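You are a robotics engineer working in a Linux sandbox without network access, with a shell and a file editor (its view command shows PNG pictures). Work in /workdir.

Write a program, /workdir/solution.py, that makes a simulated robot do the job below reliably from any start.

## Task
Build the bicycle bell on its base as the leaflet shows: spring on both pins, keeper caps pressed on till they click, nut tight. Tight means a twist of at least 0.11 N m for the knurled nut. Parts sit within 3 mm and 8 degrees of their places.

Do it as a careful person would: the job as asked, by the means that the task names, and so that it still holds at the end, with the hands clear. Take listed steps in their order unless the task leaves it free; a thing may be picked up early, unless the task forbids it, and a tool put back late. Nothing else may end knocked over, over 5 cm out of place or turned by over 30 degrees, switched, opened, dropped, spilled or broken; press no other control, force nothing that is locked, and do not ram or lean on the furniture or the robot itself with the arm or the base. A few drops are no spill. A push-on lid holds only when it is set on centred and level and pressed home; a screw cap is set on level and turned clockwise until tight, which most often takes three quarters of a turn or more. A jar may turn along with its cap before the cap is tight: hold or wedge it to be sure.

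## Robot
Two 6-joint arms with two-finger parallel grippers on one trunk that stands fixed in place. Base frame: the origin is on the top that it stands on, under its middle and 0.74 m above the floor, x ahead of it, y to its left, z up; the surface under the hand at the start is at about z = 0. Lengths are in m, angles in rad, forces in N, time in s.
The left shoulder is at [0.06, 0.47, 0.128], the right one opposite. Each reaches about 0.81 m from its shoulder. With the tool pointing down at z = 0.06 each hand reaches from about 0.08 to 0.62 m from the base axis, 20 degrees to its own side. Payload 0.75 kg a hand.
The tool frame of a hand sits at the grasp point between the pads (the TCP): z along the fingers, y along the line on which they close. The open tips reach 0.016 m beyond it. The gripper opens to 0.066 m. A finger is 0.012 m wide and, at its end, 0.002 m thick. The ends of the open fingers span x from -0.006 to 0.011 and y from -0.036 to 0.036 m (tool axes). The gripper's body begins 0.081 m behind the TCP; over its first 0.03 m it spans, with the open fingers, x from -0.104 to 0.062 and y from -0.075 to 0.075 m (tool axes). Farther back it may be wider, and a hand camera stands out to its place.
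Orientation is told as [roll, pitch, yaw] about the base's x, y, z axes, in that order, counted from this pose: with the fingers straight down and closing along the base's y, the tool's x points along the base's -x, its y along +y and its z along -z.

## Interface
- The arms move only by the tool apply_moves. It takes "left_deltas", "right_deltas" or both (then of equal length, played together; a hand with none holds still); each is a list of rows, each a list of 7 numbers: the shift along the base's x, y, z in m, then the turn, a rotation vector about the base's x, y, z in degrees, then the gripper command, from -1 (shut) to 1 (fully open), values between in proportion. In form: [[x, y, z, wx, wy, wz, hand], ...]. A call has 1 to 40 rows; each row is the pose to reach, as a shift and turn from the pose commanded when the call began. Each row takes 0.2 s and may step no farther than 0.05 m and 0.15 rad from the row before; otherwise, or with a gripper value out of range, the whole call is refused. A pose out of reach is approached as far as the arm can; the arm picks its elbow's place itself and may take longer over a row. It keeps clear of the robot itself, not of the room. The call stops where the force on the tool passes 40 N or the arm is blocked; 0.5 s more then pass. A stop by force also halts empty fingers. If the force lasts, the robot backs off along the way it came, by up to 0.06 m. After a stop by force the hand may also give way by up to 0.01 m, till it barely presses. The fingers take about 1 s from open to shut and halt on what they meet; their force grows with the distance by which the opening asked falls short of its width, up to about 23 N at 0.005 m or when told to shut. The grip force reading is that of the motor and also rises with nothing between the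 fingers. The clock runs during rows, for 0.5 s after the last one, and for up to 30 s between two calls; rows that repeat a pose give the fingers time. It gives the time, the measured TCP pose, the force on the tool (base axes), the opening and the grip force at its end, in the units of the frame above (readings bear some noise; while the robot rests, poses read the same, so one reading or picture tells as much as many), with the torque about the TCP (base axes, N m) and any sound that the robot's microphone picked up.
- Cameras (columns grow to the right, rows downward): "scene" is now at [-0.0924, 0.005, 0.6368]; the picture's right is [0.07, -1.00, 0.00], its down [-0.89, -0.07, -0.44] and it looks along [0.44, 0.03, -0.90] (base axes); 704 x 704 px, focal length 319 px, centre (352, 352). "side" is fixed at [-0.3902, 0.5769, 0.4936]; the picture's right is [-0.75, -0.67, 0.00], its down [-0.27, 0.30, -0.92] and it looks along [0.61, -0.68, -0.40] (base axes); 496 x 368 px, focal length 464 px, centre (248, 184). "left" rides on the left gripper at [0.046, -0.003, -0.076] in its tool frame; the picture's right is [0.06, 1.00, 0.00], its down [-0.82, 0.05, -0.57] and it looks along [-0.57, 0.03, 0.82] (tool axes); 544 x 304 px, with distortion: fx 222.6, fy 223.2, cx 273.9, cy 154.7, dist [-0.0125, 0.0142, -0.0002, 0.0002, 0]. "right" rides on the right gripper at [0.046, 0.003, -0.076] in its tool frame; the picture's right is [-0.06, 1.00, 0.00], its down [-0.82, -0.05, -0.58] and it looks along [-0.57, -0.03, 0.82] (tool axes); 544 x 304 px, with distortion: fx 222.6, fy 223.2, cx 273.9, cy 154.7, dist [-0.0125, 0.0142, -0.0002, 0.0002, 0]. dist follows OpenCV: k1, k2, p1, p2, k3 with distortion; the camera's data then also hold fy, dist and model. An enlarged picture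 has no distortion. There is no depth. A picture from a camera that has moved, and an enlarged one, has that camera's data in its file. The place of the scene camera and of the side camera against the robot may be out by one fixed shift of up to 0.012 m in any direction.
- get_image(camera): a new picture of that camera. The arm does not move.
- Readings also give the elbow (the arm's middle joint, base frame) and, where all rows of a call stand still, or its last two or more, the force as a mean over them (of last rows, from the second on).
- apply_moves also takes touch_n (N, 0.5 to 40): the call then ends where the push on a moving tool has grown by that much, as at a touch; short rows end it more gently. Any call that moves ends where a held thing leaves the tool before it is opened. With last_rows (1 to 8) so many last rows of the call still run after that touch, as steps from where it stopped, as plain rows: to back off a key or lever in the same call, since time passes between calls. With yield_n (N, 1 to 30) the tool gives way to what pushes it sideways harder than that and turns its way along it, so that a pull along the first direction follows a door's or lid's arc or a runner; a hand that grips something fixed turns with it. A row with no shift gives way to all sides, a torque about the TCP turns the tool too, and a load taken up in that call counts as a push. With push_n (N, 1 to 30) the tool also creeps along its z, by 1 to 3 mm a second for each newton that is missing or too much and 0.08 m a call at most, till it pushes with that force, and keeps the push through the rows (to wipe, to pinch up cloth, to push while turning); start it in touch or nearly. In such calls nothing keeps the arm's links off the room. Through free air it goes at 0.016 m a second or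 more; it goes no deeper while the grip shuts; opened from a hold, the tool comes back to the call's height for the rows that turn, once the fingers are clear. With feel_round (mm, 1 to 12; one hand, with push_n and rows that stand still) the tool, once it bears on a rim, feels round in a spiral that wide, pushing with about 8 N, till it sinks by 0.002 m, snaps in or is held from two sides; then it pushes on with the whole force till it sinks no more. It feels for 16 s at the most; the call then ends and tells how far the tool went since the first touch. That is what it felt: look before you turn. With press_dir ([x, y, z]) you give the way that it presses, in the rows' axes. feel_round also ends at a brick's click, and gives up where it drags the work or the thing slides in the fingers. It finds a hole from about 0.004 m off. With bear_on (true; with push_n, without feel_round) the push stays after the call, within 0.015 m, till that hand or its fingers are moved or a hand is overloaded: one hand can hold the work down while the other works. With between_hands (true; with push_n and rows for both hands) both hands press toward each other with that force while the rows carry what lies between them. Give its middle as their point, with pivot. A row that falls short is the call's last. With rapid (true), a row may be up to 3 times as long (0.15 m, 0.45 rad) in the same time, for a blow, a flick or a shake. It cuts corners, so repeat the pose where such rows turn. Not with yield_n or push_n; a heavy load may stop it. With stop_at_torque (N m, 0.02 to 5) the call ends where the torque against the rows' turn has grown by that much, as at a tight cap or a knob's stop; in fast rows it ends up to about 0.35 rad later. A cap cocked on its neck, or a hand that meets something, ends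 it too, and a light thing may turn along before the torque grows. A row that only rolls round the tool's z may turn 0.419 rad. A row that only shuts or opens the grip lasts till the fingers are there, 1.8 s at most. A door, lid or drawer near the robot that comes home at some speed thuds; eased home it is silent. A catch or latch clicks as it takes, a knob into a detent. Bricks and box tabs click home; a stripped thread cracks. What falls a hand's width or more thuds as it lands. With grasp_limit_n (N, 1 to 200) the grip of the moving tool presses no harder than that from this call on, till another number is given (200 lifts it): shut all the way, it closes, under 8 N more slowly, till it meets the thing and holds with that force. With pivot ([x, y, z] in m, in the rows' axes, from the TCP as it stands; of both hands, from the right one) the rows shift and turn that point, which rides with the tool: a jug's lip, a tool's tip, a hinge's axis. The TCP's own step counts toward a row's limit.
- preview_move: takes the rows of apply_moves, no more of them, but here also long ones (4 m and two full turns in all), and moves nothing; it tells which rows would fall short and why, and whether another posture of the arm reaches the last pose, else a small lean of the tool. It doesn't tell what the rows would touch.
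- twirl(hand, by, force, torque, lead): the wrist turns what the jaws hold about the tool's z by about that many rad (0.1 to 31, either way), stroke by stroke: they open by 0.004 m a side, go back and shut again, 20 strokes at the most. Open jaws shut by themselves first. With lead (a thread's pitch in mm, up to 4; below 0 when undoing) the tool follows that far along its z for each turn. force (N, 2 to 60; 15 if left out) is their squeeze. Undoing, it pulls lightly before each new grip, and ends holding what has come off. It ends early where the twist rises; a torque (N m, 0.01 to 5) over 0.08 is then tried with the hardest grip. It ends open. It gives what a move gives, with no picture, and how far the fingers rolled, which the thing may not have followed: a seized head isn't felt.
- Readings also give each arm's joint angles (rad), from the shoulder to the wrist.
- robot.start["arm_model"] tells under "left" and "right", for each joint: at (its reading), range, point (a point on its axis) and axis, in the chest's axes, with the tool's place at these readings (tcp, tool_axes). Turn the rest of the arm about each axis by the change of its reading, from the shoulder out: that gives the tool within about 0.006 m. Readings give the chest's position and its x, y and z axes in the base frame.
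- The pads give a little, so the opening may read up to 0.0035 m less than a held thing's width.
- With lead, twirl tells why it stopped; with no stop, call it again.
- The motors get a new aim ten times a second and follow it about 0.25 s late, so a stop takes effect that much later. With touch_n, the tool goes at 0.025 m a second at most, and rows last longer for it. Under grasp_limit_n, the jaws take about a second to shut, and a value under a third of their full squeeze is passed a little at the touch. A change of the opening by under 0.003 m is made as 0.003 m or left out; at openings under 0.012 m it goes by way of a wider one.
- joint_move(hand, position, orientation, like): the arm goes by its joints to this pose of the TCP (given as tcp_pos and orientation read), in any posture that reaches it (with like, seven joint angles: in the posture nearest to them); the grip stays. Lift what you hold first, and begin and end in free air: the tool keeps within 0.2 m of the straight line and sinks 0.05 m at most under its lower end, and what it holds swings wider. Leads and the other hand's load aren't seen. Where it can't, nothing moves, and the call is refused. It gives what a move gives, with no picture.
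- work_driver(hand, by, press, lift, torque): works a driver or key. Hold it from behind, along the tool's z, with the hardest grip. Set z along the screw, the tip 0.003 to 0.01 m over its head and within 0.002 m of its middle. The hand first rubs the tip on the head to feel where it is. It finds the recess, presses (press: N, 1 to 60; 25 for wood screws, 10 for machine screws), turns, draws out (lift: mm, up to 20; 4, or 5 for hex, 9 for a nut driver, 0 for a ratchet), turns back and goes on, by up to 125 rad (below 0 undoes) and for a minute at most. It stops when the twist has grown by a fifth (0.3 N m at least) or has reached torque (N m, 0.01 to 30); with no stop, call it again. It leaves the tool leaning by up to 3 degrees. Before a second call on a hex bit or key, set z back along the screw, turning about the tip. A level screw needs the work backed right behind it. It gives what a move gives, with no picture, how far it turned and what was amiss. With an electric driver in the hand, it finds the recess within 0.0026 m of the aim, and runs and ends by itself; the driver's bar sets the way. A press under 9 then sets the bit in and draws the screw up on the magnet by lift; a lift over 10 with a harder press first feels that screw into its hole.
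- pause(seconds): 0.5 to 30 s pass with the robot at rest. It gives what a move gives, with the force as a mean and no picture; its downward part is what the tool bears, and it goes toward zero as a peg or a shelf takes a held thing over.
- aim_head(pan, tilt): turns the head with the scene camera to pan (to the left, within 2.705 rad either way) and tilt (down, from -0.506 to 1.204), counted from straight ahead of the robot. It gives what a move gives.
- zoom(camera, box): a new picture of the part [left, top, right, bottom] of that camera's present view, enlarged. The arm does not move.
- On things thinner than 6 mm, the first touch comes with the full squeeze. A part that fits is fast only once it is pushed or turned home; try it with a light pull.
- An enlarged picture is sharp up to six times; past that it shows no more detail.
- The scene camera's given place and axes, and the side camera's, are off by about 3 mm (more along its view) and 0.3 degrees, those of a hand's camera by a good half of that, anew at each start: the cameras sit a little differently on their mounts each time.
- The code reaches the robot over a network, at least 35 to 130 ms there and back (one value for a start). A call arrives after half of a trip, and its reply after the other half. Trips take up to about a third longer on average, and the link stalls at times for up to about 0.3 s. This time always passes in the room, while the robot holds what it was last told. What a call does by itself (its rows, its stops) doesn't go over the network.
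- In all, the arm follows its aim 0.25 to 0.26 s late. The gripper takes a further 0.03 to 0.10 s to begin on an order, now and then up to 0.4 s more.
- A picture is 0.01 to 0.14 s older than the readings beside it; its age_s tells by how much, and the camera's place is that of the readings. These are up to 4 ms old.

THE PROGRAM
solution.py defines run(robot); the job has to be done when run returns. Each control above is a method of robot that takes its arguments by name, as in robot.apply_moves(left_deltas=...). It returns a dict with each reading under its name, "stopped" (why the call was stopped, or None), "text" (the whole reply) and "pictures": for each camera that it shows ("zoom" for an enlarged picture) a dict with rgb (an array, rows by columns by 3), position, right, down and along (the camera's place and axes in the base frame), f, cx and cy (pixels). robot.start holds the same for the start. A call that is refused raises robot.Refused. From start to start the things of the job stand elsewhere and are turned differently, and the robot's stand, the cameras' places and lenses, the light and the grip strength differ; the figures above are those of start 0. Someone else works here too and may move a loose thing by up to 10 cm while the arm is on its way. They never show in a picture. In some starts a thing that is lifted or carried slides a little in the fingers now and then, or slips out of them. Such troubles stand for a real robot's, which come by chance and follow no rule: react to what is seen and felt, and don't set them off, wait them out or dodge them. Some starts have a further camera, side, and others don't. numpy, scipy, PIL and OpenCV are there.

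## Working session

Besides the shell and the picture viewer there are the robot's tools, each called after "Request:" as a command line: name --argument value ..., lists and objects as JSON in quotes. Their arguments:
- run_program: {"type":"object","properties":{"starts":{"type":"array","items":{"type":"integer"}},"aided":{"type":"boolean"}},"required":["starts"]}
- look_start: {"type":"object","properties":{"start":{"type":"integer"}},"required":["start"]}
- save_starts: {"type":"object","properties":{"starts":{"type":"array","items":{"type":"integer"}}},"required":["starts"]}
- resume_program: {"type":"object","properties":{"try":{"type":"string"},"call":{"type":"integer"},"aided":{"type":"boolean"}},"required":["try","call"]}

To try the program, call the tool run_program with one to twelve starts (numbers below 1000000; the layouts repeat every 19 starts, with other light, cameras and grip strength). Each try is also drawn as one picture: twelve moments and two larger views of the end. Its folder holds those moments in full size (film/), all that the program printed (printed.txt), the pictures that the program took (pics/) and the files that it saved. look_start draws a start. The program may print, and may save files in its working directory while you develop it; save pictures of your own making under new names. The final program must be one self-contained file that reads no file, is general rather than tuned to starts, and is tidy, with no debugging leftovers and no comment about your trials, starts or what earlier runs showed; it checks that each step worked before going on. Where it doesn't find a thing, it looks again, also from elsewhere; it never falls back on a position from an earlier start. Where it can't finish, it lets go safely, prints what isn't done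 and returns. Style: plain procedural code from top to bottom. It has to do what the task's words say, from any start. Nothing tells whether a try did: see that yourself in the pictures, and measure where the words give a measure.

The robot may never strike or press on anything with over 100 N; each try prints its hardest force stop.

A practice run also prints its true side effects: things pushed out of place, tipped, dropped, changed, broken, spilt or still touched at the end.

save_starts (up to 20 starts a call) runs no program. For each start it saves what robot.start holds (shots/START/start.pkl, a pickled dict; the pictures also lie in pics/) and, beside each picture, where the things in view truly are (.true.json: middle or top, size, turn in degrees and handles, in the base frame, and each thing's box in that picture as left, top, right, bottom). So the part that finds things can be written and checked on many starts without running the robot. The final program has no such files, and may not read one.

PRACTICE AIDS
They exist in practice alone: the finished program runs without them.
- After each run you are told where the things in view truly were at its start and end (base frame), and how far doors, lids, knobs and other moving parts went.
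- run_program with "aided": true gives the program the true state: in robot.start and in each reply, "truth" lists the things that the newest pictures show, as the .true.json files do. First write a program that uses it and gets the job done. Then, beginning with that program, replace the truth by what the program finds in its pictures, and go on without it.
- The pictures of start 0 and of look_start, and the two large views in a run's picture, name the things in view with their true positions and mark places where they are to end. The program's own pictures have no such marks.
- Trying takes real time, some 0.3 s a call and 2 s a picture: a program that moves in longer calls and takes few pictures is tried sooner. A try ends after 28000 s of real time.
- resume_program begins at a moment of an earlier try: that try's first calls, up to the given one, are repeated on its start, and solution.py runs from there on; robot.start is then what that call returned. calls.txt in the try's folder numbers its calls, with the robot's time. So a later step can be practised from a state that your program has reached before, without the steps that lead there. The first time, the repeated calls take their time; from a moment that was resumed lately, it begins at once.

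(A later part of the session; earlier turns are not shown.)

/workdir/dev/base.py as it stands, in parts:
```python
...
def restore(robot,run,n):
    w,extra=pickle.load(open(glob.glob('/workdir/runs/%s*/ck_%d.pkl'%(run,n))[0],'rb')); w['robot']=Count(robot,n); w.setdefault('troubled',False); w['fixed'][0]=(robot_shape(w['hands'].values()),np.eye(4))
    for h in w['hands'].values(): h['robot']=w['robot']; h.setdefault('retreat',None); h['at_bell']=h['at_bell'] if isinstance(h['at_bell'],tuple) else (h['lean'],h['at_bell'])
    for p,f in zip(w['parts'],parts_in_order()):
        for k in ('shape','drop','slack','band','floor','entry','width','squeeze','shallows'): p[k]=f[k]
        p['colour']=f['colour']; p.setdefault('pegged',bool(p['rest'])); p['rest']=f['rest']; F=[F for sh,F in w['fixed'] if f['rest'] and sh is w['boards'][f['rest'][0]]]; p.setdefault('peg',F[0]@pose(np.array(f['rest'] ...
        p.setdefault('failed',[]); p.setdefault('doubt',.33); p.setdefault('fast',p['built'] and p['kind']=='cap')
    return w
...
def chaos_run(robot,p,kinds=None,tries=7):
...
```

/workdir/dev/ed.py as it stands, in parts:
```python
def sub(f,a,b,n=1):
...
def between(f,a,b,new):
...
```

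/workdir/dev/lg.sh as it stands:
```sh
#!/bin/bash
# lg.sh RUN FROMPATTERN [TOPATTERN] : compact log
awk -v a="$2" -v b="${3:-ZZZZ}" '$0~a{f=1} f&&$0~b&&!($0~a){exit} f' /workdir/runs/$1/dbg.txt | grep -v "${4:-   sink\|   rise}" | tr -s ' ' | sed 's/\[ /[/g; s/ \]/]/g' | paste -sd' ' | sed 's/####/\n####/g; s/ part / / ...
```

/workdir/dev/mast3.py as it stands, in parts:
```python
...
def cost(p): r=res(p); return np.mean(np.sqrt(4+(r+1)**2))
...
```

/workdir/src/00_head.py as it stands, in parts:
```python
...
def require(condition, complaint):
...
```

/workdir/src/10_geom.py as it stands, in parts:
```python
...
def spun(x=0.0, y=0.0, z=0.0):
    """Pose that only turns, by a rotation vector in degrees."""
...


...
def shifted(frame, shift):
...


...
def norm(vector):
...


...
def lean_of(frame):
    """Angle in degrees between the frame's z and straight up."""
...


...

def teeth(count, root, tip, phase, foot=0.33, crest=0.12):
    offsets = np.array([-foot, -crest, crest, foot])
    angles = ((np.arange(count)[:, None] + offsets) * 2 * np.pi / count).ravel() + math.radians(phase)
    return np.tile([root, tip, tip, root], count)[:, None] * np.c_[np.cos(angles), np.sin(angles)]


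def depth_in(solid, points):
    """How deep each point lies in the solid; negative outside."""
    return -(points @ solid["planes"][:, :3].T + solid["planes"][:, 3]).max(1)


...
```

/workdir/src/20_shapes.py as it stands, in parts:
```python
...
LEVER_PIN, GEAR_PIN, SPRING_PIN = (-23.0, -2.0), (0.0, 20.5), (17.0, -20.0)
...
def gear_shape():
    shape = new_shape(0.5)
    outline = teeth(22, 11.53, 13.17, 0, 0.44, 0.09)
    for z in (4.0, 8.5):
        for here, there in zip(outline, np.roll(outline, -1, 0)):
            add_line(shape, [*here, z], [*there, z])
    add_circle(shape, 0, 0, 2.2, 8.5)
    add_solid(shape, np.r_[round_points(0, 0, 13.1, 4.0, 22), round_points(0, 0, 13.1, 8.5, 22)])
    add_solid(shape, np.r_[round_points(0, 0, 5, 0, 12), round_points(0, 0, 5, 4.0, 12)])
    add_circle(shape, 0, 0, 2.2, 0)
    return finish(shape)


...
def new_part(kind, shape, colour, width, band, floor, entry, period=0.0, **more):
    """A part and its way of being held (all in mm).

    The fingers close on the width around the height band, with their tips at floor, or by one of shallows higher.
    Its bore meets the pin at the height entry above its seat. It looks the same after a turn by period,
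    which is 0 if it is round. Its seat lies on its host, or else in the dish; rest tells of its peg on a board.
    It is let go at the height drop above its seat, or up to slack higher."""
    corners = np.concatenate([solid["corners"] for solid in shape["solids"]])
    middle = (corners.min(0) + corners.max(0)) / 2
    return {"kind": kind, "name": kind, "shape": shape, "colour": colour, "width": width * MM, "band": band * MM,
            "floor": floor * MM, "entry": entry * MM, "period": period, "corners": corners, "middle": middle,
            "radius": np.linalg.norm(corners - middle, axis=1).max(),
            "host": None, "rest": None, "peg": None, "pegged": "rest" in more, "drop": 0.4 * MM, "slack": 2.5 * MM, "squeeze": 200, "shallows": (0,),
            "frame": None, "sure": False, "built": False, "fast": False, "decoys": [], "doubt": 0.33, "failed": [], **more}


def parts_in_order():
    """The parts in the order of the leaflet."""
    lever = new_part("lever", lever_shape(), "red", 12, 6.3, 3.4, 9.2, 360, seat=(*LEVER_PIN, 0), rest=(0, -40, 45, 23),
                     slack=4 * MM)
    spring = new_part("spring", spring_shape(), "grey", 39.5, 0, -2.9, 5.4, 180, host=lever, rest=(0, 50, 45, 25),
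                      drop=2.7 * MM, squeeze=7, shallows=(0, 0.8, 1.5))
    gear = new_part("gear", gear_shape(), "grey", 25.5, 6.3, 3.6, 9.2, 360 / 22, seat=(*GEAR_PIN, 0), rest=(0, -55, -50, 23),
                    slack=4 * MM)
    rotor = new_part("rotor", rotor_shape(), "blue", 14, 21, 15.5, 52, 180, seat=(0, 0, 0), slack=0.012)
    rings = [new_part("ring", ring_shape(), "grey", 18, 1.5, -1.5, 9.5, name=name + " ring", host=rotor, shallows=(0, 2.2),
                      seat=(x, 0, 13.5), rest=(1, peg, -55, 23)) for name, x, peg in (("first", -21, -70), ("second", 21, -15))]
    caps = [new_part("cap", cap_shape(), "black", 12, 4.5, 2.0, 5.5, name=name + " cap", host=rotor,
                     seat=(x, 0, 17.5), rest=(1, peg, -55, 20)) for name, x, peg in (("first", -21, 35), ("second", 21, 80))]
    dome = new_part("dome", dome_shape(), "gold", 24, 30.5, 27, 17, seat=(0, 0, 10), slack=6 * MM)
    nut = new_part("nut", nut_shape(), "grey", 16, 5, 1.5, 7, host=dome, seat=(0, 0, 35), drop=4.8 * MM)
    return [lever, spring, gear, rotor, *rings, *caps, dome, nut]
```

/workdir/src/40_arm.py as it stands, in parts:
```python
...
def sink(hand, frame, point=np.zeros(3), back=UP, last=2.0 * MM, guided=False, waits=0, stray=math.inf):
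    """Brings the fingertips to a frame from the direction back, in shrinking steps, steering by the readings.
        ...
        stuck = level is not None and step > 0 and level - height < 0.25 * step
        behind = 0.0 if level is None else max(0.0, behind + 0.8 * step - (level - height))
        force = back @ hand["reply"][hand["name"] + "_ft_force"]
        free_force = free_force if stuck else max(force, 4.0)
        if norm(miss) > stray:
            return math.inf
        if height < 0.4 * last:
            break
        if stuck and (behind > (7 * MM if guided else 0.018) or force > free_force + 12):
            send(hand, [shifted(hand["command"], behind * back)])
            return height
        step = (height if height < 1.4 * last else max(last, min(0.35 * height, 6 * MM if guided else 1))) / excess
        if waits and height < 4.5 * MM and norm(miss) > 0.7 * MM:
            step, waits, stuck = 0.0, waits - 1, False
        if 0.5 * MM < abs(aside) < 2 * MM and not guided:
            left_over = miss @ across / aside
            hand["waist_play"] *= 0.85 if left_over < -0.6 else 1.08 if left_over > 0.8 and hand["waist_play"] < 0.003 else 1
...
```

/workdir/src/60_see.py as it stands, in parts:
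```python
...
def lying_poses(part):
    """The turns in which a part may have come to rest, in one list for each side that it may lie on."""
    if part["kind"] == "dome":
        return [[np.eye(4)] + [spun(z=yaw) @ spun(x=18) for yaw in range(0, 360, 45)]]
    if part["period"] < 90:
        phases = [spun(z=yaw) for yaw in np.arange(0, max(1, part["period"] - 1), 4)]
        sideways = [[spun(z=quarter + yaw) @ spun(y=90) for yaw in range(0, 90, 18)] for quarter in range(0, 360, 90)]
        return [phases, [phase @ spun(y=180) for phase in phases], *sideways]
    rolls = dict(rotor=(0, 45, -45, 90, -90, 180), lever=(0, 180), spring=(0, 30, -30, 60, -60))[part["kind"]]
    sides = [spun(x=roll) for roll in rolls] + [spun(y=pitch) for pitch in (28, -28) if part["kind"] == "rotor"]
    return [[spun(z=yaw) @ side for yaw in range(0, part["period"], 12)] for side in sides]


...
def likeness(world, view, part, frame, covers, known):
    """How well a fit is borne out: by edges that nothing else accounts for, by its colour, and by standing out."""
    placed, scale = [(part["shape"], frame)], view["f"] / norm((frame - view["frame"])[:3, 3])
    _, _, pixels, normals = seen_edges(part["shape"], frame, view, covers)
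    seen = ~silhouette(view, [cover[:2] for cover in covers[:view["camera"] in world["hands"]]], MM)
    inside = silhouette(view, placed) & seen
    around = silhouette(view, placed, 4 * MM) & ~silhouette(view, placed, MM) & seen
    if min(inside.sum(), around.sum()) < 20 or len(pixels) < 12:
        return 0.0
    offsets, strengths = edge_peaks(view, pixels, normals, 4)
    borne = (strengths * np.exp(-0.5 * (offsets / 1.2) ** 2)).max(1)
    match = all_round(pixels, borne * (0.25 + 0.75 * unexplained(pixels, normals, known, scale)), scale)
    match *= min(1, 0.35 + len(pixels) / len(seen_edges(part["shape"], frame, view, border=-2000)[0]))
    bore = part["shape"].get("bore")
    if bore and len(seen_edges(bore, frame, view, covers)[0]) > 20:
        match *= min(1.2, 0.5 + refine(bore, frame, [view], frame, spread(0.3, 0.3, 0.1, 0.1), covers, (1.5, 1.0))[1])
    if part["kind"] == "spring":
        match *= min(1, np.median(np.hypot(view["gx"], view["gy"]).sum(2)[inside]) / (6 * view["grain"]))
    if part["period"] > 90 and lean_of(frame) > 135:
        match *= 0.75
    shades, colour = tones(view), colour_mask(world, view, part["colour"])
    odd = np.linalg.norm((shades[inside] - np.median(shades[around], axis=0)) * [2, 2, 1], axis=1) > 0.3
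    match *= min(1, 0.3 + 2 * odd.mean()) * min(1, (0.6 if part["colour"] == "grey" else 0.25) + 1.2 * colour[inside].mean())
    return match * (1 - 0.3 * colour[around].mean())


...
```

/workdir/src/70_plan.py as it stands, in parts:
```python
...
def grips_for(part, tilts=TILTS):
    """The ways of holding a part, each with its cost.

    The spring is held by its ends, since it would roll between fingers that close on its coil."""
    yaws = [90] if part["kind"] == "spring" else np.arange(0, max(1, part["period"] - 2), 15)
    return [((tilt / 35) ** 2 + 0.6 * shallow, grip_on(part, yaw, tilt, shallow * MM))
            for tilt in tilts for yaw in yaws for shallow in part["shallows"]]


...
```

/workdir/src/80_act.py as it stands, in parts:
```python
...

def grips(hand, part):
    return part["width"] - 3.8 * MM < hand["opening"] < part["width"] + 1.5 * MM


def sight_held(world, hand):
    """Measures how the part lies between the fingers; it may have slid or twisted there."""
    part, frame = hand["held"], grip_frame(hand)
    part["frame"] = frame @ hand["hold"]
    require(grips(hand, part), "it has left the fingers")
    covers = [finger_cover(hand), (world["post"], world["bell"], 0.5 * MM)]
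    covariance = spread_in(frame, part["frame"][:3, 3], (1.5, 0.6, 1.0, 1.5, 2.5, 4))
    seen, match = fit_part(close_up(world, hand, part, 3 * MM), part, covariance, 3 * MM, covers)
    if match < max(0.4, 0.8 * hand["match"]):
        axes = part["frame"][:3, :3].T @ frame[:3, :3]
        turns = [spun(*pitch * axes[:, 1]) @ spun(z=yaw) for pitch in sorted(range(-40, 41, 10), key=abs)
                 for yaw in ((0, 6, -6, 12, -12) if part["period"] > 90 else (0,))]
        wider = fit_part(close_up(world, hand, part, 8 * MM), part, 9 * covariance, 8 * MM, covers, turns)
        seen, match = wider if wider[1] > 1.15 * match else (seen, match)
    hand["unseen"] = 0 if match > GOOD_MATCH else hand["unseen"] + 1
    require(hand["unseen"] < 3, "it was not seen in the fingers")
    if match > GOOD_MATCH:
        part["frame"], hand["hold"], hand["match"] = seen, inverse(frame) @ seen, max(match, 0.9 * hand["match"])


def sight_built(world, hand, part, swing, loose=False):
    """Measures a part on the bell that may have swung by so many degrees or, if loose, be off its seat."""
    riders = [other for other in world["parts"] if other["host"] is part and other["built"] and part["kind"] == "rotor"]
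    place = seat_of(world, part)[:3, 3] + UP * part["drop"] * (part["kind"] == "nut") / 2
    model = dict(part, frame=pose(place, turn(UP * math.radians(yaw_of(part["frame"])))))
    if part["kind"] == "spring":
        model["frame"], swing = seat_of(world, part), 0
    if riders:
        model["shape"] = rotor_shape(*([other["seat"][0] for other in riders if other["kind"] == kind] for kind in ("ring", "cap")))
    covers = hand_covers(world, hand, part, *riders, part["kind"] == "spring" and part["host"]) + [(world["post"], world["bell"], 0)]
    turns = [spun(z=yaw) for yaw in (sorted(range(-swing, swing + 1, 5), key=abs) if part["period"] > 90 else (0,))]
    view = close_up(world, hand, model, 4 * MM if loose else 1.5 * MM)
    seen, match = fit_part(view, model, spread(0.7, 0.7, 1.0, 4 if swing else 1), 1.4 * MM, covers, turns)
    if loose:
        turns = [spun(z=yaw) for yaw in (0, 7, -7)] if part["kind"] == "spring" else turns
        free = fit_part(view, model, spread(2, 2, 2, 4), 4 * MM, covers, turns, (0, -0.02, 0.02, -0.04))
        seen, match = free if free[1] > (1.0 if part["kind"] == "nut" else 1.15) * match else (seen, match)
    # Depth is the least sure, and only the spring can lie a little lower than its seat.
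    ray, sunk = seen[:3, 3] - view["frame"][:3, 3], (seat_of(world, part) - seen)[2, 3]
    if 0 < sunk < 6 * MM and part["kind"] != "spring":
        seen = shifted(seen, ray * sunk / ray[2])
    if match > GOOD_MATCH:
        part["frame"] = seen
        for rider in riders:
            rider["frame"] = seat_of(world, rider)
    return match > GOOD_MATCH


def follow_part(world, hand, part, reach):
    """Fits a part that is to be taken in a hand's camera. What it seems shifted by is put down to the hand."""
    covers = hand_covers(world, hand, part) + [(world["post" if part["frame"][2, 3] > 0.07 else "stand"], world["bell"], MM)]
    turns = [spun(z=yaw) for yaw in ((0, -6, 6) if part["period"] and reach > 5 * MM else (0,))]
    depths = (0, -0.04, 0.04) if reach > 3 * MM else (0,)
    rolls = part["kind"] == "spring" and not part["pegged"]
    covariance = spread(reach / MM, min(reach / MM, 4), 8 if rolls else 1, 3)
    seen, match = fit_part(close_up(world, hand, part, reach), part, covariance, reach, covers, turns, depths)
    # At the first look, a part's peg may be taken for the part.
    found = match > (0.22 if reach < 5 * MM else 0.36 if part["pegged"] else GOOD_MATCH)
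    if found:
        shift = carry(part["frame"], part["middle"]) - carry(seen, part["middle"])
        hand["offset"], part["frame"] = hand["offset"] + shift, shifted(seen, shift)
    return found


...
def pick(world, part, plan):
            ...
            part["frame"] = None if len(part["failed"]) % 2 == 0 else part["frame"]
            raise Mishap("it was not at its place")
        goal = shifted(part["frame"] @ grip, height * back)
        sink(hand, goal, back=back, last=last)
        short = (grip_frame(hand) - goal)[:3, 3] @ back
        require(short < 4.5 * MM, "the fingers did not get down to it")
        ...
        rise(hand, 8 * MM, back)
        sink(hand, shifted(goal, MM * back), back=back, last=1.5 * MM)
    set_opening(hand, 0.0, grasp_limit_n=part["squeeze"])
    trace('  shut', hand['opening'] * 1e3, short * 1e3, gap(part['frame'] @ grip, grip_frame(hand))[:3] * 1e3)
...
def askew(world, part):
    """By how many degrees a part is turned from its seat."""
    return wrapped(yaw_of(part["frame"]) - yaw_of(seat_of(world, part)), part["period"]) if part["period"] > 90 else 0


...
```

```bash
cd /workdir; for r in 032_start5 032_start9 032_start14; do awk '/== plan gear/{f=1} /== plan rotor/{f=0} f' runs/$r/dbg.txt | grep "part gear\|shut\|TRUTH\|plan" | cut -c1-200; done; bash dev/lg.sh 032_start5 "== plan spring" "== plan gear"; bash dev/lg.sh 032_start16 "== plan spring" "== plan gear"
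```

```text
== plan gear left 12.0
  part gear 0.59 [-3.57 -2.69  2.46 -0.19  0.1   6.45]
  part gear 0.63 [ 0.82 -0.09 -0.9  -0.24  0.16 -0.08]
  part gear 0.64 [ 0.23  0.28 -0.15  0.03  0.06 -0.01]
  shut 23.0 0.46 [ 0.14  0.82 -0.03]
  part gear 0.68 [-0.13 -0.16  0.28  0.14  0.09  0.41]
  part gear 0.62 [-0.24 -0.03  0.23  0.16  0.02  0.01]
  part gear 0.61 [-0.19  0.25 -0.03 -0.17  0.52  0.09]
  part gear 0.62 [ 0.08  0.02 -0.15 -0.01 -0.15 -0.02]
  part gear 0.62 [-0.34 -0.01 -0.04 -0.11  0.27  0.08]
  part gear 0.6 [-0.07  0.26  0.79 -0.   -0.31  0.03]
  part gear 0.6 [-0.08  0.27  0.86  0.09 -0.33  0.04]
  TRUTH bell yaw -90.3 lever [0.212, 0.071] z[0.078, 0.095] y-96 t0; spring [0.201, 0.04] z[0.078, 0.084] y87 t0; gear [0.241, 0.04] z[0.078, 0.087] y-16 t0
== plan gear left 24.0
  part gear 0.78 [ 0.51  2.5   0.8  -0.03 -0.2   7.55]
  part gear 0.73 [-1.06 -0.26 -0.22  0.01 -0.33 -0.03]
  part gear 0.73 [-0.05 -0.41 -0.19  0.09 -0.31 -0.01]
  shut 23.4 -0.29 [-0.29  0.   -0.66]
  part gear 0.66 [ 0.35  0.24 -0.08 -0.29 -0.13 -0.23]
  part gear 0.5 [ 0.13 -0.07 -0.08  0.53  0.42 -0.06]
  part gear 0.48 [0.15 0.02 0.03 1.2  0.22 0.  ]
  part gear 0.54 [-0.04 -0.34 -0.08 -0.09 -0.57  0.02]
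  part gear 0.6 [-0.    0.55 -0.    0.46  0.48  1.68]
  part gear 0.57 [ 0.02 -0.58  0.1   0.58 -0.22 -0.04]
  part gear 0.73 [-0.02 -0.23  0.25  0.08 -0.08 -0.08]
  part gear 0.74 [ 0.01 -0.24  0.33  0.04 -0.3  -0.08]
  TRUTH bell yaw -90.3 lever [0.261, -0.03] z[0.078, 0.095] y-90 t0; spring [0.252, -0.06] z[0.078, 0.084] y86 t0; gear [0.29, -0.06] z[0.078, 0.087] y82 t0
== plan gear left 12.0
  part gear 0.65 [ 0.19  0.97 -1.5  -0.65 -0.16  8.08]
  part gear 0.64 [ 0.66  0.02 -0.25  0.08 -0.06  0.04]
  part gear 0.62 [ 0.2  -0.07 -0.57  0.    0.01 -0.01]
  shut 23.1 0.77 [-0.18  0.39 -0.35]
  part gear 0.59 [-0.17 -0.17  0.08  0.13  0.27 -0.28]
  part gear 0.53 [-0.2   0.4   0.15  0.27  0.07 -0.03]
  part gear 0.44 [-0.59  0.16 -0.4   0.17 -0.03 -0.27]
  part gear 0.48 [ 0.24 -0.21  0.2   0.18  0.32 -0.1 ]
  part gear 0.51 [-0.05  0.08  0.22  0.08 -0.11  0.03]
  part gear 0.6 [ 0.12 -0.18  0.5   0.31  0.43  0.14]
  part gear 0.62 [-0.24 -0.14  0.15  0.51  2.55  0.17]
  TRUTH bell yaw -90.2 lever [0.311, 0.02] z[0.078, 0.095] y-89 t0; spring [0.301, -0.011] z[0.078, 0.084] y86 t0; gear [0.341, -0.01] z[0.078, 0.087] y164 t0
== plan spring left 24.0 travel left 4 [15. 38. 29.] [15. 29.] v29 spring 0.55 [-9.07 -4.58 -2.36 0.26 -0.03 -1.42] v30 spring 0.6 [0.4 0.1 0.31 0.31 0.03 -0.05] v31 spring 0.52 [0.91 0.6 0.65 -0.43 0.05 0.01] shut 39.4 0.6 [-0.1 0.6 -1.26] v32 spring 0.57 [0.24 1.31 -0.07 0.32 0.08 -0.05] v33 spring 0.59 [0.15 -0.07 -0.11 -0.06 0.29 0.] travel left 4 [29. 31. 16.] [29. 16.] v34 spring 0.57 [-0.01 0.14 0.32 -0.4 -0.83 -0.04] v35 fixed 0.56 [2.12 -4.13 -2.98 -0.43 0.38 1.03] [1.81 1.13 4.72] [-1.24 1.87 1.29] v36 fixed 0.71 [0.08 -0.05 -0.36 0.07 -0.54 -0.03] [-0.88 4.75 7.65] [-0.73 2.16 0.27] v37 lever 0.57 [-0.04 0.09 -0.4 -0.16 -1.14 0.35] at [-2.42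 9.39 91.73 -0.48 -0.83 -0.23] v38 spring 0.54 [0.45 0.48 -0.17 -1.38 0.36 -0.02] v39 fixed 0.64 [1.16 1.29 -0.23 0.09 -0.1 0.15] [0.07 4.93 8.15] [-1.26 2.27 0.3] v40 lever 0.48 [-0.42 0. 0.09 0.63 -0.95 -0.27] at [-1. -0.76 26.45 -1.67 0.28 -0.93] v41 spring 0.49 [-0.14 -0.18 -0.25 1.55 -1.15 0.04] v42 fixed 0.62 [0.08 0.19 -0.38 -0.09 -0.05 -0.21] [-1.02 3.74 8.42] [-1.39 2.21 0.14] at [-0.19 1.02 13.98 1.98 -0.41 -0.34] short 0.99 v43 spring 0.53 [-0.27 -0.12 0.33 -0.07 -0.68 0.01] v44 fixed 0.6 [-0.09 -0.16 0.09 0.05 -0.05 -0.01] [-1.07 3.45 8.81] [-1.41 2.32 0.36] off spring [0.22 -0.33 4.25 0.43 -0.34 3.79] 0.37 1.04 seated True [0.44 -0.16 3.92 0.7 -0.67 0.38] open True [-0.06 -0.62 0.82] v45 fixed 0.56 [-1.15 -1.12 0.75 -0.05 0.69 0.22] [-0.96 3.63 8.73] [-1.47 2.29 0.36] v46 fixed 0.65 [0.1 0.03 -0.31 0.02 -0.53 -0.18] [-0.85 4.72 7.84] [-0.8 2.12 0.16] v47 lever 0.55 [0.02 0.21 -0.12 0.29 -0.97 -7.55] v48 spring 0.59 [-0.01 -0.17 0.27 0.46 -0.03 -0.12] v49 spring 0.6 [-0.01 -0.18 0.29 0.87 -0.05 -0.12] off spring [0.03 -0.18 0.4 -0.04 -0.17 0.14] -0.12 0.47 TRUTH bell yaw -90.3 lever [0.212, 0.071] z[0.078, 0.095] y-96 t0; spring [0.201, 0.04] z[0.078, 0.084] y87 t0 
#### checkpoint 177 gear t=189
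== plan spring left 12.0 travel left 4 [28. 36. 46.] [28. 46.] v33 spring 0.59 [-2.32 -3.64 2.48 -0.27 0.05 0.14] v34 spring 0.59 [0.45 0.09 0.04 0.07 0.02 0.24] v35 spring 0.6 [0.27 -0.21 -0.12 0.42 0.21 0.15] shut 39.4 0.1 [-1. 1.22 0.11] v36 spring 0.67 [-0.33 1.2 0.49 0.75 0.05 0.06] v37 spring 0.58 [-0.01 0.22 0.3 0.55 -1.09 -0.01] travel left 4 [35. 31. 16.] [35. 16.] v38 spring 0.63 [0.63 0.11 -0.21 -0.48 -2.07 0.06] v39 fixed 0.5 [0.36 -1.39 -2.11 -1.13 0.01 0.08] [-1.57 -11.3 2.25] [1.89 -2.6 -5.87] v40 fixed 0.69 [0. -0.1 0.03 0.09 -0.01 0.06] [-1.93 -12.06 4.47] [2.16 -1.5 -5.98] v41 lever 0.62 [0.01 0.36 0.13 -1.67 -1.11 -0.43] at [-2.64 6.47 92.43 2.97 -1.24 -0.21] v42 spring 0.6 [0.13 0.19 -0.13 0.14 -0.07 -0.12] v43 fixed 0.66 [0.48 1.02 -0.25 0.09 0.14 0.43] [-1.92 -11.75 4.44] [2.13 -1.59 -6.04] v44 lever 0.54 [-0.02 0.33 0.07 -1.56 -0.8 0.16] at [-0.25 -0.38 26.95 0.01 -0.29 -0.5] v45 spring 0.58 [-0.4 -0.24 -0.12 -0.09 0.2 0.12] v46 fixed 0.67 [0. 0.09 -0.06 0.05 0.05 0.18] [-2.52 -12.51 4.64] [2.24 -1.73 -6.47] at [-0.06 0.2 14.72 -0.68 0.14 -0.4] short 0.47 v47 spring 0.6 [0.01 0.46 1.51 -1.53 0.16 -1.88] v48 fixed 0.67 [0.55 0.31 0.17 -0.04 -0.14 0.08] [-2.56 -12.5 4.67] [2.27 -1.79 -6.65] off spring [1.53 -0.83 4.24 0.45 -0.71 5.11] -1.89 1.54 seated True [0.44 -1.22 4.56 -1.49 -0.02 -1.97] open False [0.4 0.31 -0.6] v49 fixed 0.54 [-1.46 -1.23 -0.27 -0.13 0.18 -0.49] [-3.05 -12.79 4.56] [2.15 -1.72 -6.74] v50 fixed 0.69 [-0.01 -0. -0.02 0.09 0.04 0.02] [-1.85 -11.92 4.77] [2.36 -1.62 -6.26] v51 lever 0.62 [0.14 -0.03 -0.12 -0.38 0.09 2.51] v52 spring 0.49 [0.21 -0.09 0.21 -0.39 0.18 -0.66] v53 spring 0.49 [0.2 -0.08 0.21 -0.75 0.47 -0.61] off spring [0.39 -0.11 0.09 0.02 -0.07 0.32] -0.66 0.43 TRUTH bell yaw -89.8 lever [0.211, 0.02] z[0.078, 0.095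] y-86 t0; spring [0.202, -0.011] z[0.078, 0.084] y83 t0 
#### checkpoint 181 gear t=190
```

```bash
cd /workdir; cat > /tmp/e.py <<'E'
exec(open('/workdir/dev/ed.py').read())
sub('20_shapes.py','outline = teeth(22, 11.53, 13.17, 0, 0.44, 0.09)','outline = teeth(11.53, 13.17)')
between('10_geom.py','def teeth(','def depth_in','''TEETH = (np.arange(22) + 0.5) * 360 / 22


def teeth(root, tip):
    """Outline of the gear."""
    angles = np.radians(TEETH[:, None] + [-7.2, -1.5, 1.5, 7.2]).ravel()
    return np.tile([root, tip, tip, root], len(TEETH))[:, None] * np.c_[np.cos(angles), np.sin(angles)]


''')
sub('20_shapes.py','25.5, 6.3, 3.6, 9.2, 360 / 22, seat=(*GEAR_PIN, 0), rest=(0, -55, -50, 23),\n                    slack=4 * MM)','25.5, 6.3, 3.6, 9.2, 360, seat=(*GEAR_PIN, 0), rest=(0, -55, -50, 23),\n                    slack=4 * MM, yaws=TEETH)')
sub('20_shapes.py','drop=2.7 * MM, squeeze=7, shallows=(0, 0.8, 1.5))','drop=2.7 * MM, squeeze=7, shallows=(0, 0.8, 1.5), yaws=[90])')
sub('20_shapes.py','"shallows": (0,),','"shallows": (0,), "yaws": np.arange(0, max(1, period), 15),')
sub('70_plan.py','''    """The ways of holding a part, each with its cost.

    The spring is held by its ends, since it would roll between fingers that close on its coil."""
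    yaws = [90] if part["kind"] == "spring" else np.arange(0, max(1, part["period"] - 2), 15)
''','''    """The ways of holding a part, each with its cost."""
''')
sub('70_plan.py','for tilt in tilts for yaw in yaws for shallow','for tilt in tilts for yaw in part["yaws"] for shallow')
sub('60_see.py','''    if part["period"] < 90:
        phases = [spun(z=yaw) for yaw in np.arange(0, max(1, part["period"] - 1), 4)]
''','''    if part["kind"] == "gear" or not part["period"]:
        phases = [spun(z=yaw) for yaw in ((0, 4, -4, 8) if part["period"] else (0,))]
''')
sub('60_see.py','''if part["period"] > 90 and lean_of(frame) > 135:''','''if part["kind"] in ("lever", "rotor") and lean_of(frame) > 135:''')
sub('80_act.py','for yaw in ((0, 6, -6, 12, -12) if part["period"] > 90 else (0,))]','for yaw in swings(part, 12)]')
sub('80_act.py','''turns = [spun(z=yaw) for yaw in (sorted(range(-swing, swing + 1, 5), key=abs) if part["period"] > 90 else (0,))]''','''turns = [spun(z=yaw) for yaw in swings(part, swing)]''')
sub('80_act.py','''turns = [spun(z=yaw) for yaw in ((0, -6, 6) if part["period"] and reach > 5 * MM else (0,))]''','''turns = [spun(z=yaw) for yaw in swings(part, 6 if reach > 5 * MM else 0)]''')
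sub('80_act.py','''def grips(hand, part):''','''def swings(part, most):
    """The yaws from which to search for a part that may have turned by so many degrees."""
    most = min(most, 5) if part["kind"] == "gear" else most if part["period"] else 0
    return sorted(np.linspace(-most, most, 2 * round(most / 5) + 1), key=abs)


def grips(hand, part):''')
sub('80_act.py','''part["period"]) if part["period"] > 90 else 0''','''part["period"]) if part["period"] else 0''')
E
python /tmp/e.py; sed -i "s/for k in ('shape','drop'/for k in ('period','yaws','shape','drop'/" dev/base.py; grep -n '"period"' src/*.py | cut -c1-170; (python dev/plan.py "range(0,19,2)" gear > /tmp/p0.txt 2>&1 &  python dev/plan.py "range(1,19,2)" gear > /tmp/p1.txt 2>&1; wait); cat /tmp/p0.txt /tmp/p1.txt | tr '\n' ' '
```

```text
src/20_shapes.py:230:            "floor": floor * MM, "entry": entry * MM, "period": period, "corners": corners, "middle": middle,
src/60_see.py:179:    if part["kind"] == "gear" or not part["period"]:
src/60_see.py:180:        phases = [spun(z=yaw) for yaw in ((0, 4, -4, 8) if part["period"] else (0,))]
src/60_see.py:185:    return [[spun(z=yaw) @ side for yaw in range(0, part["period"], 12)] for side in sides]
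src/60_see.py:247:    return frame if part["period"] else frame @ spun(z=math.degrees(math.atan2(frame[2, 1], frame[2, 0])))
src/70_plan.py:52:    return [spun(z=yaw) for yaw in np.arange(0, 359, part["period"] or (15 if part["pegged"] else 7.5))]
src/80_act.py:102:    most = min(most, 5) if part["kind"] == "gear" else most if part["period"] else 0
src/80_act.py:330:    return wrapped(yaw_of(part["frame"]) - yaw_of(seat_of(world, part)), part["period"]) if part["period"] else 0
0: geL0(0.2) 1s 2: geL0(0.2) 0s 4: geR-24(2.8) 1s 6: geL0(0.2) 1s 8: geR0(0.2) 1s 10: geL0(0.2) 1s 12: geL0(0.4) 1s 14: geL12(0.6) 1s 16: geL0(0.2) 1s 18: geL0(0.2) 1s 1: geL0(0.1) 1s 3: geL0(0.1) 1s 5: geL0(0.2) 1s 7: geL0(0.2) 1s 9: geL-12(1.6) 1s 11: geL0(0.2) 1s 13: geL0(0.2) 1s 15: geL0(0.1) 1s 17: geL0(0.2) 1s 
```

```bash
cd /workdir; awk '/== plan nut/{f=1} f' runs/032_start15/dbg.txt | head -70 | cut -c1-160; echo ------; awk '/== plan second cap/{f=1} /== plan dome/{f=0} f' runs/032_start5/dbg.txt | grep -v "   sink\|   rise\|\[v" | cut -c1-200 | tail -75
```

```text
== plan nut left 0.0
  travel right 4 [ 39.  39. 107.] [ 39. 107.]
  travel left 4 [103.  86.  20.] [103.  20.]
  [v215 around]
  around 0.6 513 [ 0.69 -0.29  1.1  -0.4   0.09  0.1 ]
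  [v216 nut]
  part nut 0.72 [-0.49  0.66 -0.41  0.09  0.13 -0.33]
   sink 6.3 [  2.18  -2.08 -26.4 ] [-2.2  -0.84  0.14] F2
   sink 3.1 [ -0.01  -1.29 -23.85] [-0.82 -0.18  0.14] F1
   sink 2.8 [  0.54  -0.19 -21.38] [ 0.14  0.03 -0.25] F2
   sink 2.5 [  0.43  -0.13 -19.38] [ 0.22  0.04 -0.25] F0
   sink 2.3 [  0.01  -0.04 -17.89] [ 0.29  0.13 -0.36] F1
   sink 2.1 [  0.3   -0.16 -21.88] [ 0.22  0.03 -0.02] F-4
   sink 2.6 [ -0.89  -0.03 -22.1 ] [ 0.56  0.28 -0.01] F2
   sink 2.6 [ -1.3    0.12 -21.4 ] [0.65 0.21 0.1 ] F-1
   sink 2.5 [  0.35   0.41 -22.88] [ 0.31 -0.04  0.09] F-2
   sink 2.7 [  0.21   0.4  -22.98] [ 0.4  -0.11  0.09] F-1
   sink 2.7 [ -1.67  -0.55 -22.51] [0.66 0.41 0.05] F3
   sink 2.6 [ -0.09  -0.7  -17.86] [-0.25 -0.11 -0.03] F-2
   sink 2.1 [ -1.09  -0.18 -17.07] [-0.15  0.03 -0.02] F3
   sink 2.0 [ -0.55  -0.1  -13.66] [-0.25 -0.11 -0.03] F2
   sink 1.7 [ 0.55  0.11 -9.86] [-0.45 -0.17 -0.03] F1
   sink 1.7 [ 0.98 -0.24 -2.15] [-0.61 -0.19 -0.03] F2
   sink 0.7 [ 0.83  0.16 -1.86] [-0.54 -0.1  -0.03] F2
  [v217 nut]
  part nut 0.41 [ 0.47  0.64  0.79 -0.15 -0.42 -0.18]
   sink 4.9 [ 0.86  0.89 -5.56] [-0.69 -0.52 -0.21] F1
   sink 3.0 [ 0.66  0.76 -5.67] [-0.65 -0.47 -0.21] F1
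   sink 3.0 [-0.05  0.67 -3.18] [-0.42 -0.36 -0.21] F2
   sink 3.2 [-0.95  0.69 -2.59] [-0.06 -0.28 -0.26] F2
   sink 2.6 [-1.25  0.16 -0.19] [-0.06 -0.28 -0.26] F1
  [v218 nut]
  part nut 0.4 [-0.08  0.23 -0.85 -0.11 -0.37  0.53]
   sink 4.6 [ 2.91 -0.65  3.08] [-0.74 -0.72  0.32] F2
   rise [ 2.22 -3.72 17.26] [-1.12 -0.79 -0.02] [-1.3, 1.1, -4.3]
   sink 4.6 [ -2.73  -0.32 -12.8 ] [0.61 0.27 0.23] F-0
   sink 4.5 [ -1.61  -1.   -11.59] [ 0.31  0.36 -0.29] F-3
   sink 4.1 [ -1.51   0.49 -10.89] [ 0.41  0.21 -0.  ] F-2
   sink 3.8 [ -2.75   0.69 -10.8 ] [0.68 0.37 0.12] F0
   sink 3.8 [ -1.     0.13 -12.08] [0.34 0.12 0.23] F-1
   sink 4.2 [ -2.36   0.36 -11.4 ] [0.68 0.36 0.24] F2
  shut 0.0 -3.08 [ 0.46 -0.95 25.37]
MISHAP nut the fingers missed it
   rise [ 1.08 -1.71  7.22] [-0.37 -0.29 -0.12] [-1.2, 1.9, -3.9]
   rise [ 1.14 -1.82 14.64] [-0.75 -0.51 -0.13] [5.3, -9.8, -1.4]
   rise [-0.73  1.5  23.22] [-0.33 -0.25 -0.12] [1.1, 0.1, -2.9]
   rise [-2.73  1.31 42.32] [-0.34 -0.25 -0.01] [-0.8, 1.7, -4.2]
   rise [-2.64  0.03 60.75] [-0.95 -0.58 -0.03] [-2.1, 6.2, -4.1]
#### checkpoint 890 nut t=790
  travel left 4 [ 28.  41. 104.] [ 31. 104.]
  travel right 4 [106.  38.  37.] [106.  37.]
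  [v219 around]
  around 0.57 1117 [2.18 0.65 0.58 0.   1.15 0.55]
  [v220 identify]
  identify nut right [346. -37.   7.] 0 0.81 | true [345. -34.   7.] 0
== plan nut left 0.0
  travel right 4 [ 39.  39. 104.] [ 39. 104.]
  travel left 4 [104.  45.  20.] [104.  20.]
  [v221 around]
  around 0.61 401 [ 3.51 -3.9  -1.56  0.09  0.95 -0.57]
  [v222 nut]
  part nut 0.7 [ 0.3   0.01  0.79 -1.07 -0.84  0.11]
   sink 6.2 [  0.23  -1.45 -26.44] [-1.25 -0.57  0.05] F-3
   sink 3.3 [  0.74  -1.13 -17.33] [-0.83 -0.31 -0.06] F1
   sink 2.2 [ -0.32  -0.44 -16.01] [0.09 0.12 0.07] F1
   sink 2.0 [  0.24  -0.28 -13.81] [0.07 0.06 0.07] F1
   sink 1.8 [  0.22  -0.29 -13.41] [0.09 0.12 0.07] F-1
   sink 1.8 [  0.    -0.19 -11.9 ] [0.24 0.18 0.07] F1
   sink 1.8 [ 1.06 -0.05 -8.61] [ 0.07  0.06 -0.05] F1
   sink 1.8 [ 0.68  0.12 -8.71] [0.11 0.17 0.06] F0
------
   press 3.0 [-0.2  -0.74 -4.14] [ 0.16 -0.78 -2.01] [2.6, 10.3, 2.5]
   press 5.5 [-0.46 -0.99 -7.58] [-0.08 -0.89 -2.71] [3.8, 9.9, 4.4]
   press 8.0 [ -0.61  -1.21 -11.01] [-0.28 -0.99 -2.61] [1.1, 5.2, 2.6]
   press 10.5 [ -0.66  -1.4  -14.43] [-1.12 -1.34 -2.71] [0.1, -2.0, 1.5]
   press 13.0 [ -0.3   -1.43 -17.85] [-1.76 -2.57 -2.41] [-3.4, -8.2, -1.1]
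   press 15.5 [  0.37  -0.88 -21.25] [-1.61 -1.58 -2.51] [-4.2, -11.2, -0.6]
   press 18.0 [  0.95  -0.85 -24.65] [-1.24 -1.45 -2.71] [-3.9, -12.0, 3.2]
   press 20.5 [  1.35  -0.9  -28.03] [-0.94 -1.55 -3.21] [-1.7, -7.4, 6.7]
   press 23.0 [  1.58  -0.92 -31.41] [-0.52 -1.74 -3.72] [-3.6, -11.3, 7.5]
   press 25.5 [  1.6   -0.88 -34.77] [-0.25 -1.71 -4.22] [-3.9, -11.2, 11.9]
   press 28.0 [  1.48  -0.87 -38.13] [ 0.25 -1.71 -4.42] [-2.0, -5.6, 16.6]
   press 30.5 [  1.1   -0.88 -41.47] [ 0.63 -1.4  -4.93] [-4.6, -13.4, 13.9]
   press 33.0 [  0.52  -1.07 -44.81] [ 0.97 -1.39 -5.03] [-1.5, -6.8, 18.9]
   press 35.5 [ -0.24  -1.29 -48.13] [ 1.2  -1.31 -4.83] [-2.7, -11.5, 23.7]
   press 38.0 [ -1.11  -1.56 -51.45] [ 1.2  -1.31 -4.83] [0.3, -2.2, 31.1]
   press 40.5 [ -2.    -1.87 -54.75] [ 1.22 -1.3  -4.83] [-0.9, -7.4, 29.8]
   press 43.0 [ -2.9   -2.19 -58.04] [ 1.21 -1.35 -4.83] [-2.8, -11.5, 29.5]
   press 45.5 [ -3.81  -2.52 -61.32] [ 1.01 -1.35 -4.83] [-3.8, -14.3, 27.2]
   press 48.0 [ -4.62  -2.86 -64.59] [ 0.92 -1.4  -4.93] [-2.5, -16.7, 28.6]
  fixed 0.63 [ 0.04  0.03 -0.45 -0.18 -0.13  0.05] [-1.8   3.52  5.68] [ 0.2  -0.73  1.28]
  fixed 0.79 [-0.02  0.02  0.13  0.2   0.24 -0.14] [-1.66  3.23  6.06] [ 0.38 -0.86  1.23]
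  part rotor 0.71 [ 0.01  0.81 -0.76  0.43 -0.04  6.67]
  part second cap 0.77 [ 0.1  -0.01 -0.61 -0.32 -1.18  0.02]
  part second cap 0.77 [ 0.11 -0.02 -0.67 -0.33 -1.23  0.01]
  off second cap [0.06 0.18 0.  ] 0 1.22
  TRUTH bell yaw -90.3 lever [0.212, 0.071] z[0.078, 0.095] y-96 t0; spring [0.201, 0.04] z[0.078, 0.084] y87 t0; gear [0.241, 0.04] z[0.078, 0.087] y-16 t0; rotor [0.22, 0.04] z[0.078, 0.104] y98 t0;
MISHAP second cap it did not click
#### checkpoint 734 second cap t=685
  travel right 4 [34. 50. 19.] [34. 19.]
  fixed 0.53 [ 2.12  3.15  0.46 -0.06 -0.27 -0.33] [-1.94  3.5   6.01] [ 0.1  -0.74  1.38]
  fixed 0.61 [ 0.14  0.01 -0.44  0.21  0.1   0.31] [-3.48  0.26  5.52] [ 0.37 -0.71  1.71]
  part second cap 0.66 [ 0.31 -0.42 -0.31 -0.24  0.17 -0.05]
#### checkpoint 744 press t=695
   press 3.0 [-0.27 -0.81 -4.18] [-0.02 -0.76 -2.3 ] [2.2, 3.4, 8.8]
   press 5.5 [-0.49 -1.13 -7.66] [-0.02 -0.86 -2.2 ] [-1.3, -3.0, 6.1]
   press 8.0 [ -0.72  -1.42 -11.13] [ 0.11 -1.22 -2.1 ] [-2.3, -8.1, 4.9]
   press 10.5 [ -1.03  -1.56 -14.58] [-0.25 -1.1  -2.3 ] [-0.2, -2.5, 9.6]
   press 13.0 [ -1.16  -1.78 -18.03] [-0.49 -1.02 -2.39] [0.1, -3.2, 11.8]
   press 15.5 [ -1.18  -2.06 -21.47] [-0.51 -0.88 -2.49] [-3.0, -9.2, 12.7]
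  REPLY None heard: snap
   press 18.0 [ -1.2   -2.44 -24.9 ] [-0.29 -1.02 -2.59] [-3.2, -7.7, 14.0]
  fixed 0.55 [-0.26  0.48  0.2  -0.28 -0.14 -0.26] [-4.24  0.99  6.35] [ 0.21 -0.54  1.4 ]
  fixed 0.66 [ 0.02 -0.01 -0.03  0.11  0.37  0.17] [-3.69  0.14  6.05] [ 0.43 -0.76  1.66]
  part rotor 0.66 [-0.    0.46 -0.01  0.12 -0.04  0.38]
  part second cap 0.68 [-0.09 -0.21 -0.26  0.03  0.2   0.  ]
  part second cap 0.69 [-0.07 -0.2  -0.34  0.02  0.24  0.  ]
  off second cap [-0.17 -0.24  0.  ] 0 0.2
  TRUTH bell yaw -90.3 lever [0.212, 0.071] z[0.078, 0.095] y-96 t0; spring [0.201, 0.04] z[0.078, 0.084] y87 t0; gear [0.241, 0.04] z[0.078, 0.087] y-16 t0; rotor [0.22, 0.04] z[0.078, 0.104] y98 t0;
  askew 8.18
  travel right 4 [  6. 151.   8.] [6. 8.]
  fixed 0.68 [-3.5   2.56  0.09 -0.16  0.37  0.33] [-4.3   0.29  6.14] [ 0.04 -0.77  1.48]
  fixed 0.7 [ 0.08 -0.05  0.07 -0.03 -0.01 -0.06] [-1.59 -2.61  6.05] [-0.26 -1.03  1.16]
  part rotor 0.74 [-0.02  0.36 -0.02  0.08  0.13 -0.12]
  fixed 0.64 [ 0.04 -0.6  -0.05  0.05  0.   -0.07] [-1.63 -2.62  5.98] [-0.24 -1.05  1.22]
  part rotor 0.69 [-0.01  0.4  -0.06 -0.03  0.32  0.01]
  fixed 0.66 [ 0.29  0.37  0.21  0.01 -0.03  0.2 ] [-1.68 -1.97  6.02] [-0.26 -1.01  1.29]
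  fixed 0.69 [ 0.02 -0.02 -0.04  0.01  0.02 -0.18] [-1.92 -2.32  5.82] [-0.23 -0.99  1.09]
  part rotor 0.72 [ 0.11  0.49 -0.07  0.09  0.16  3.8 ]
  TRUTH bell yaw -90.3 lever [0.212, 0.071] z[0.078, 0.095] y-96 t0; spring [0.201, 0.04] z[0.078, 0.084] y87 t0; gear [0.241, 0.04] z[0.078, 0.087] y-16 t0; rotor [0.22, 0.04] z[0.078, 0.104] y94 t0;
  askew 3.8
  travel right 4 [ 8. 51.  8.] [8. 8.]
  fixed 0.68 [-0.07  0.01  0.09 -0.07 -0.    0.1 ] [-1.98 -2.28  5.86] [-0.25 -0.98  1.27]
  fixed 0.67 [-0.04 -0.07 -0.01  0.05 -0.   -0.07] [-1.9  -2.43  5.77] [-0.23 -1.05  1.17]
  part rotor 0.73 [ 0.16  0.31  0.06  0.06  0.19 -0.03]
  fixed 0.62 [-0.1  -0.07 -0.25  0.05  0.04 -0.01] [-1.86 -2.27  5.78] [-0.24 -1.01  1.24]
  part rotor 0.68 [ 0.12  0.45 -0.09  0.07  0.27  0.01]
  fixed 0.66 [ 0.41  0.07 -0.04 -0.04 -0.03  0.02] [-1.8  -2.15  6.03] [-0.3  -0.97  1.26]
  fixed 0.68 [-0.01 -0.02 -0.02 -0.    0.01 -0.02] [-2.17 -2.29  6.07] [-0.26 -1.    1.24]
  part rotor 0.73 [ 0.06  0.37 -0.06  0.08  0.2   0.24]
  TRUTH bell yaw -90.3 lever [0.212, 0.071] z[0.078, 0.095] y-96 t0; spring [0.201, 0.04] z[0.078, 0.084] y87 t0; gear [0.241, 0.04] z[0.078, 0.087] y-16 t0; rotor [0.22, 0.04] z[0.078, 0.104] y90 t0;
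  askew 0.24
#### checkpoint 842 dome t=771
  travel right 4 [27. 28. 46.] [27. 46.]
  around 0.58 493 [ 1.22 -4.73 -2.17  0.88 -0.38 -0.48]
  identify dome right [ 349. -207.   32.] 1 0.71 | true [ 350. -207.   32.] 0
```

```bash
cd /workdir; cat > /tmp/e.py <<'E'
exec(open('/workdir/dev/ed.py').read())
sub('40_arm.py','(behind > (7 * MM if guided else 0.018) or','(behind > (7 * MM if guided else max(0.018, 0.048 * norm(radius))) or')
sub('80_act.py','''        sink(hand, shifted(goal, MM * back), back=back, last=1.5 * MM)
''','''        short = sink(hand, shifted(goal, MM * back), back=back, last=1.5 * MM)
        require(short < 3.5 * MM, "the fingers did not get down to it")
''')
E
python /tmp/e.py; cat > solution.py <<'E'
exec(open('/workdir/dev/base.py').read())
def run(robot): chaos_run(robot, 0.35, None, 10)
E
```

```text
(no output)
```

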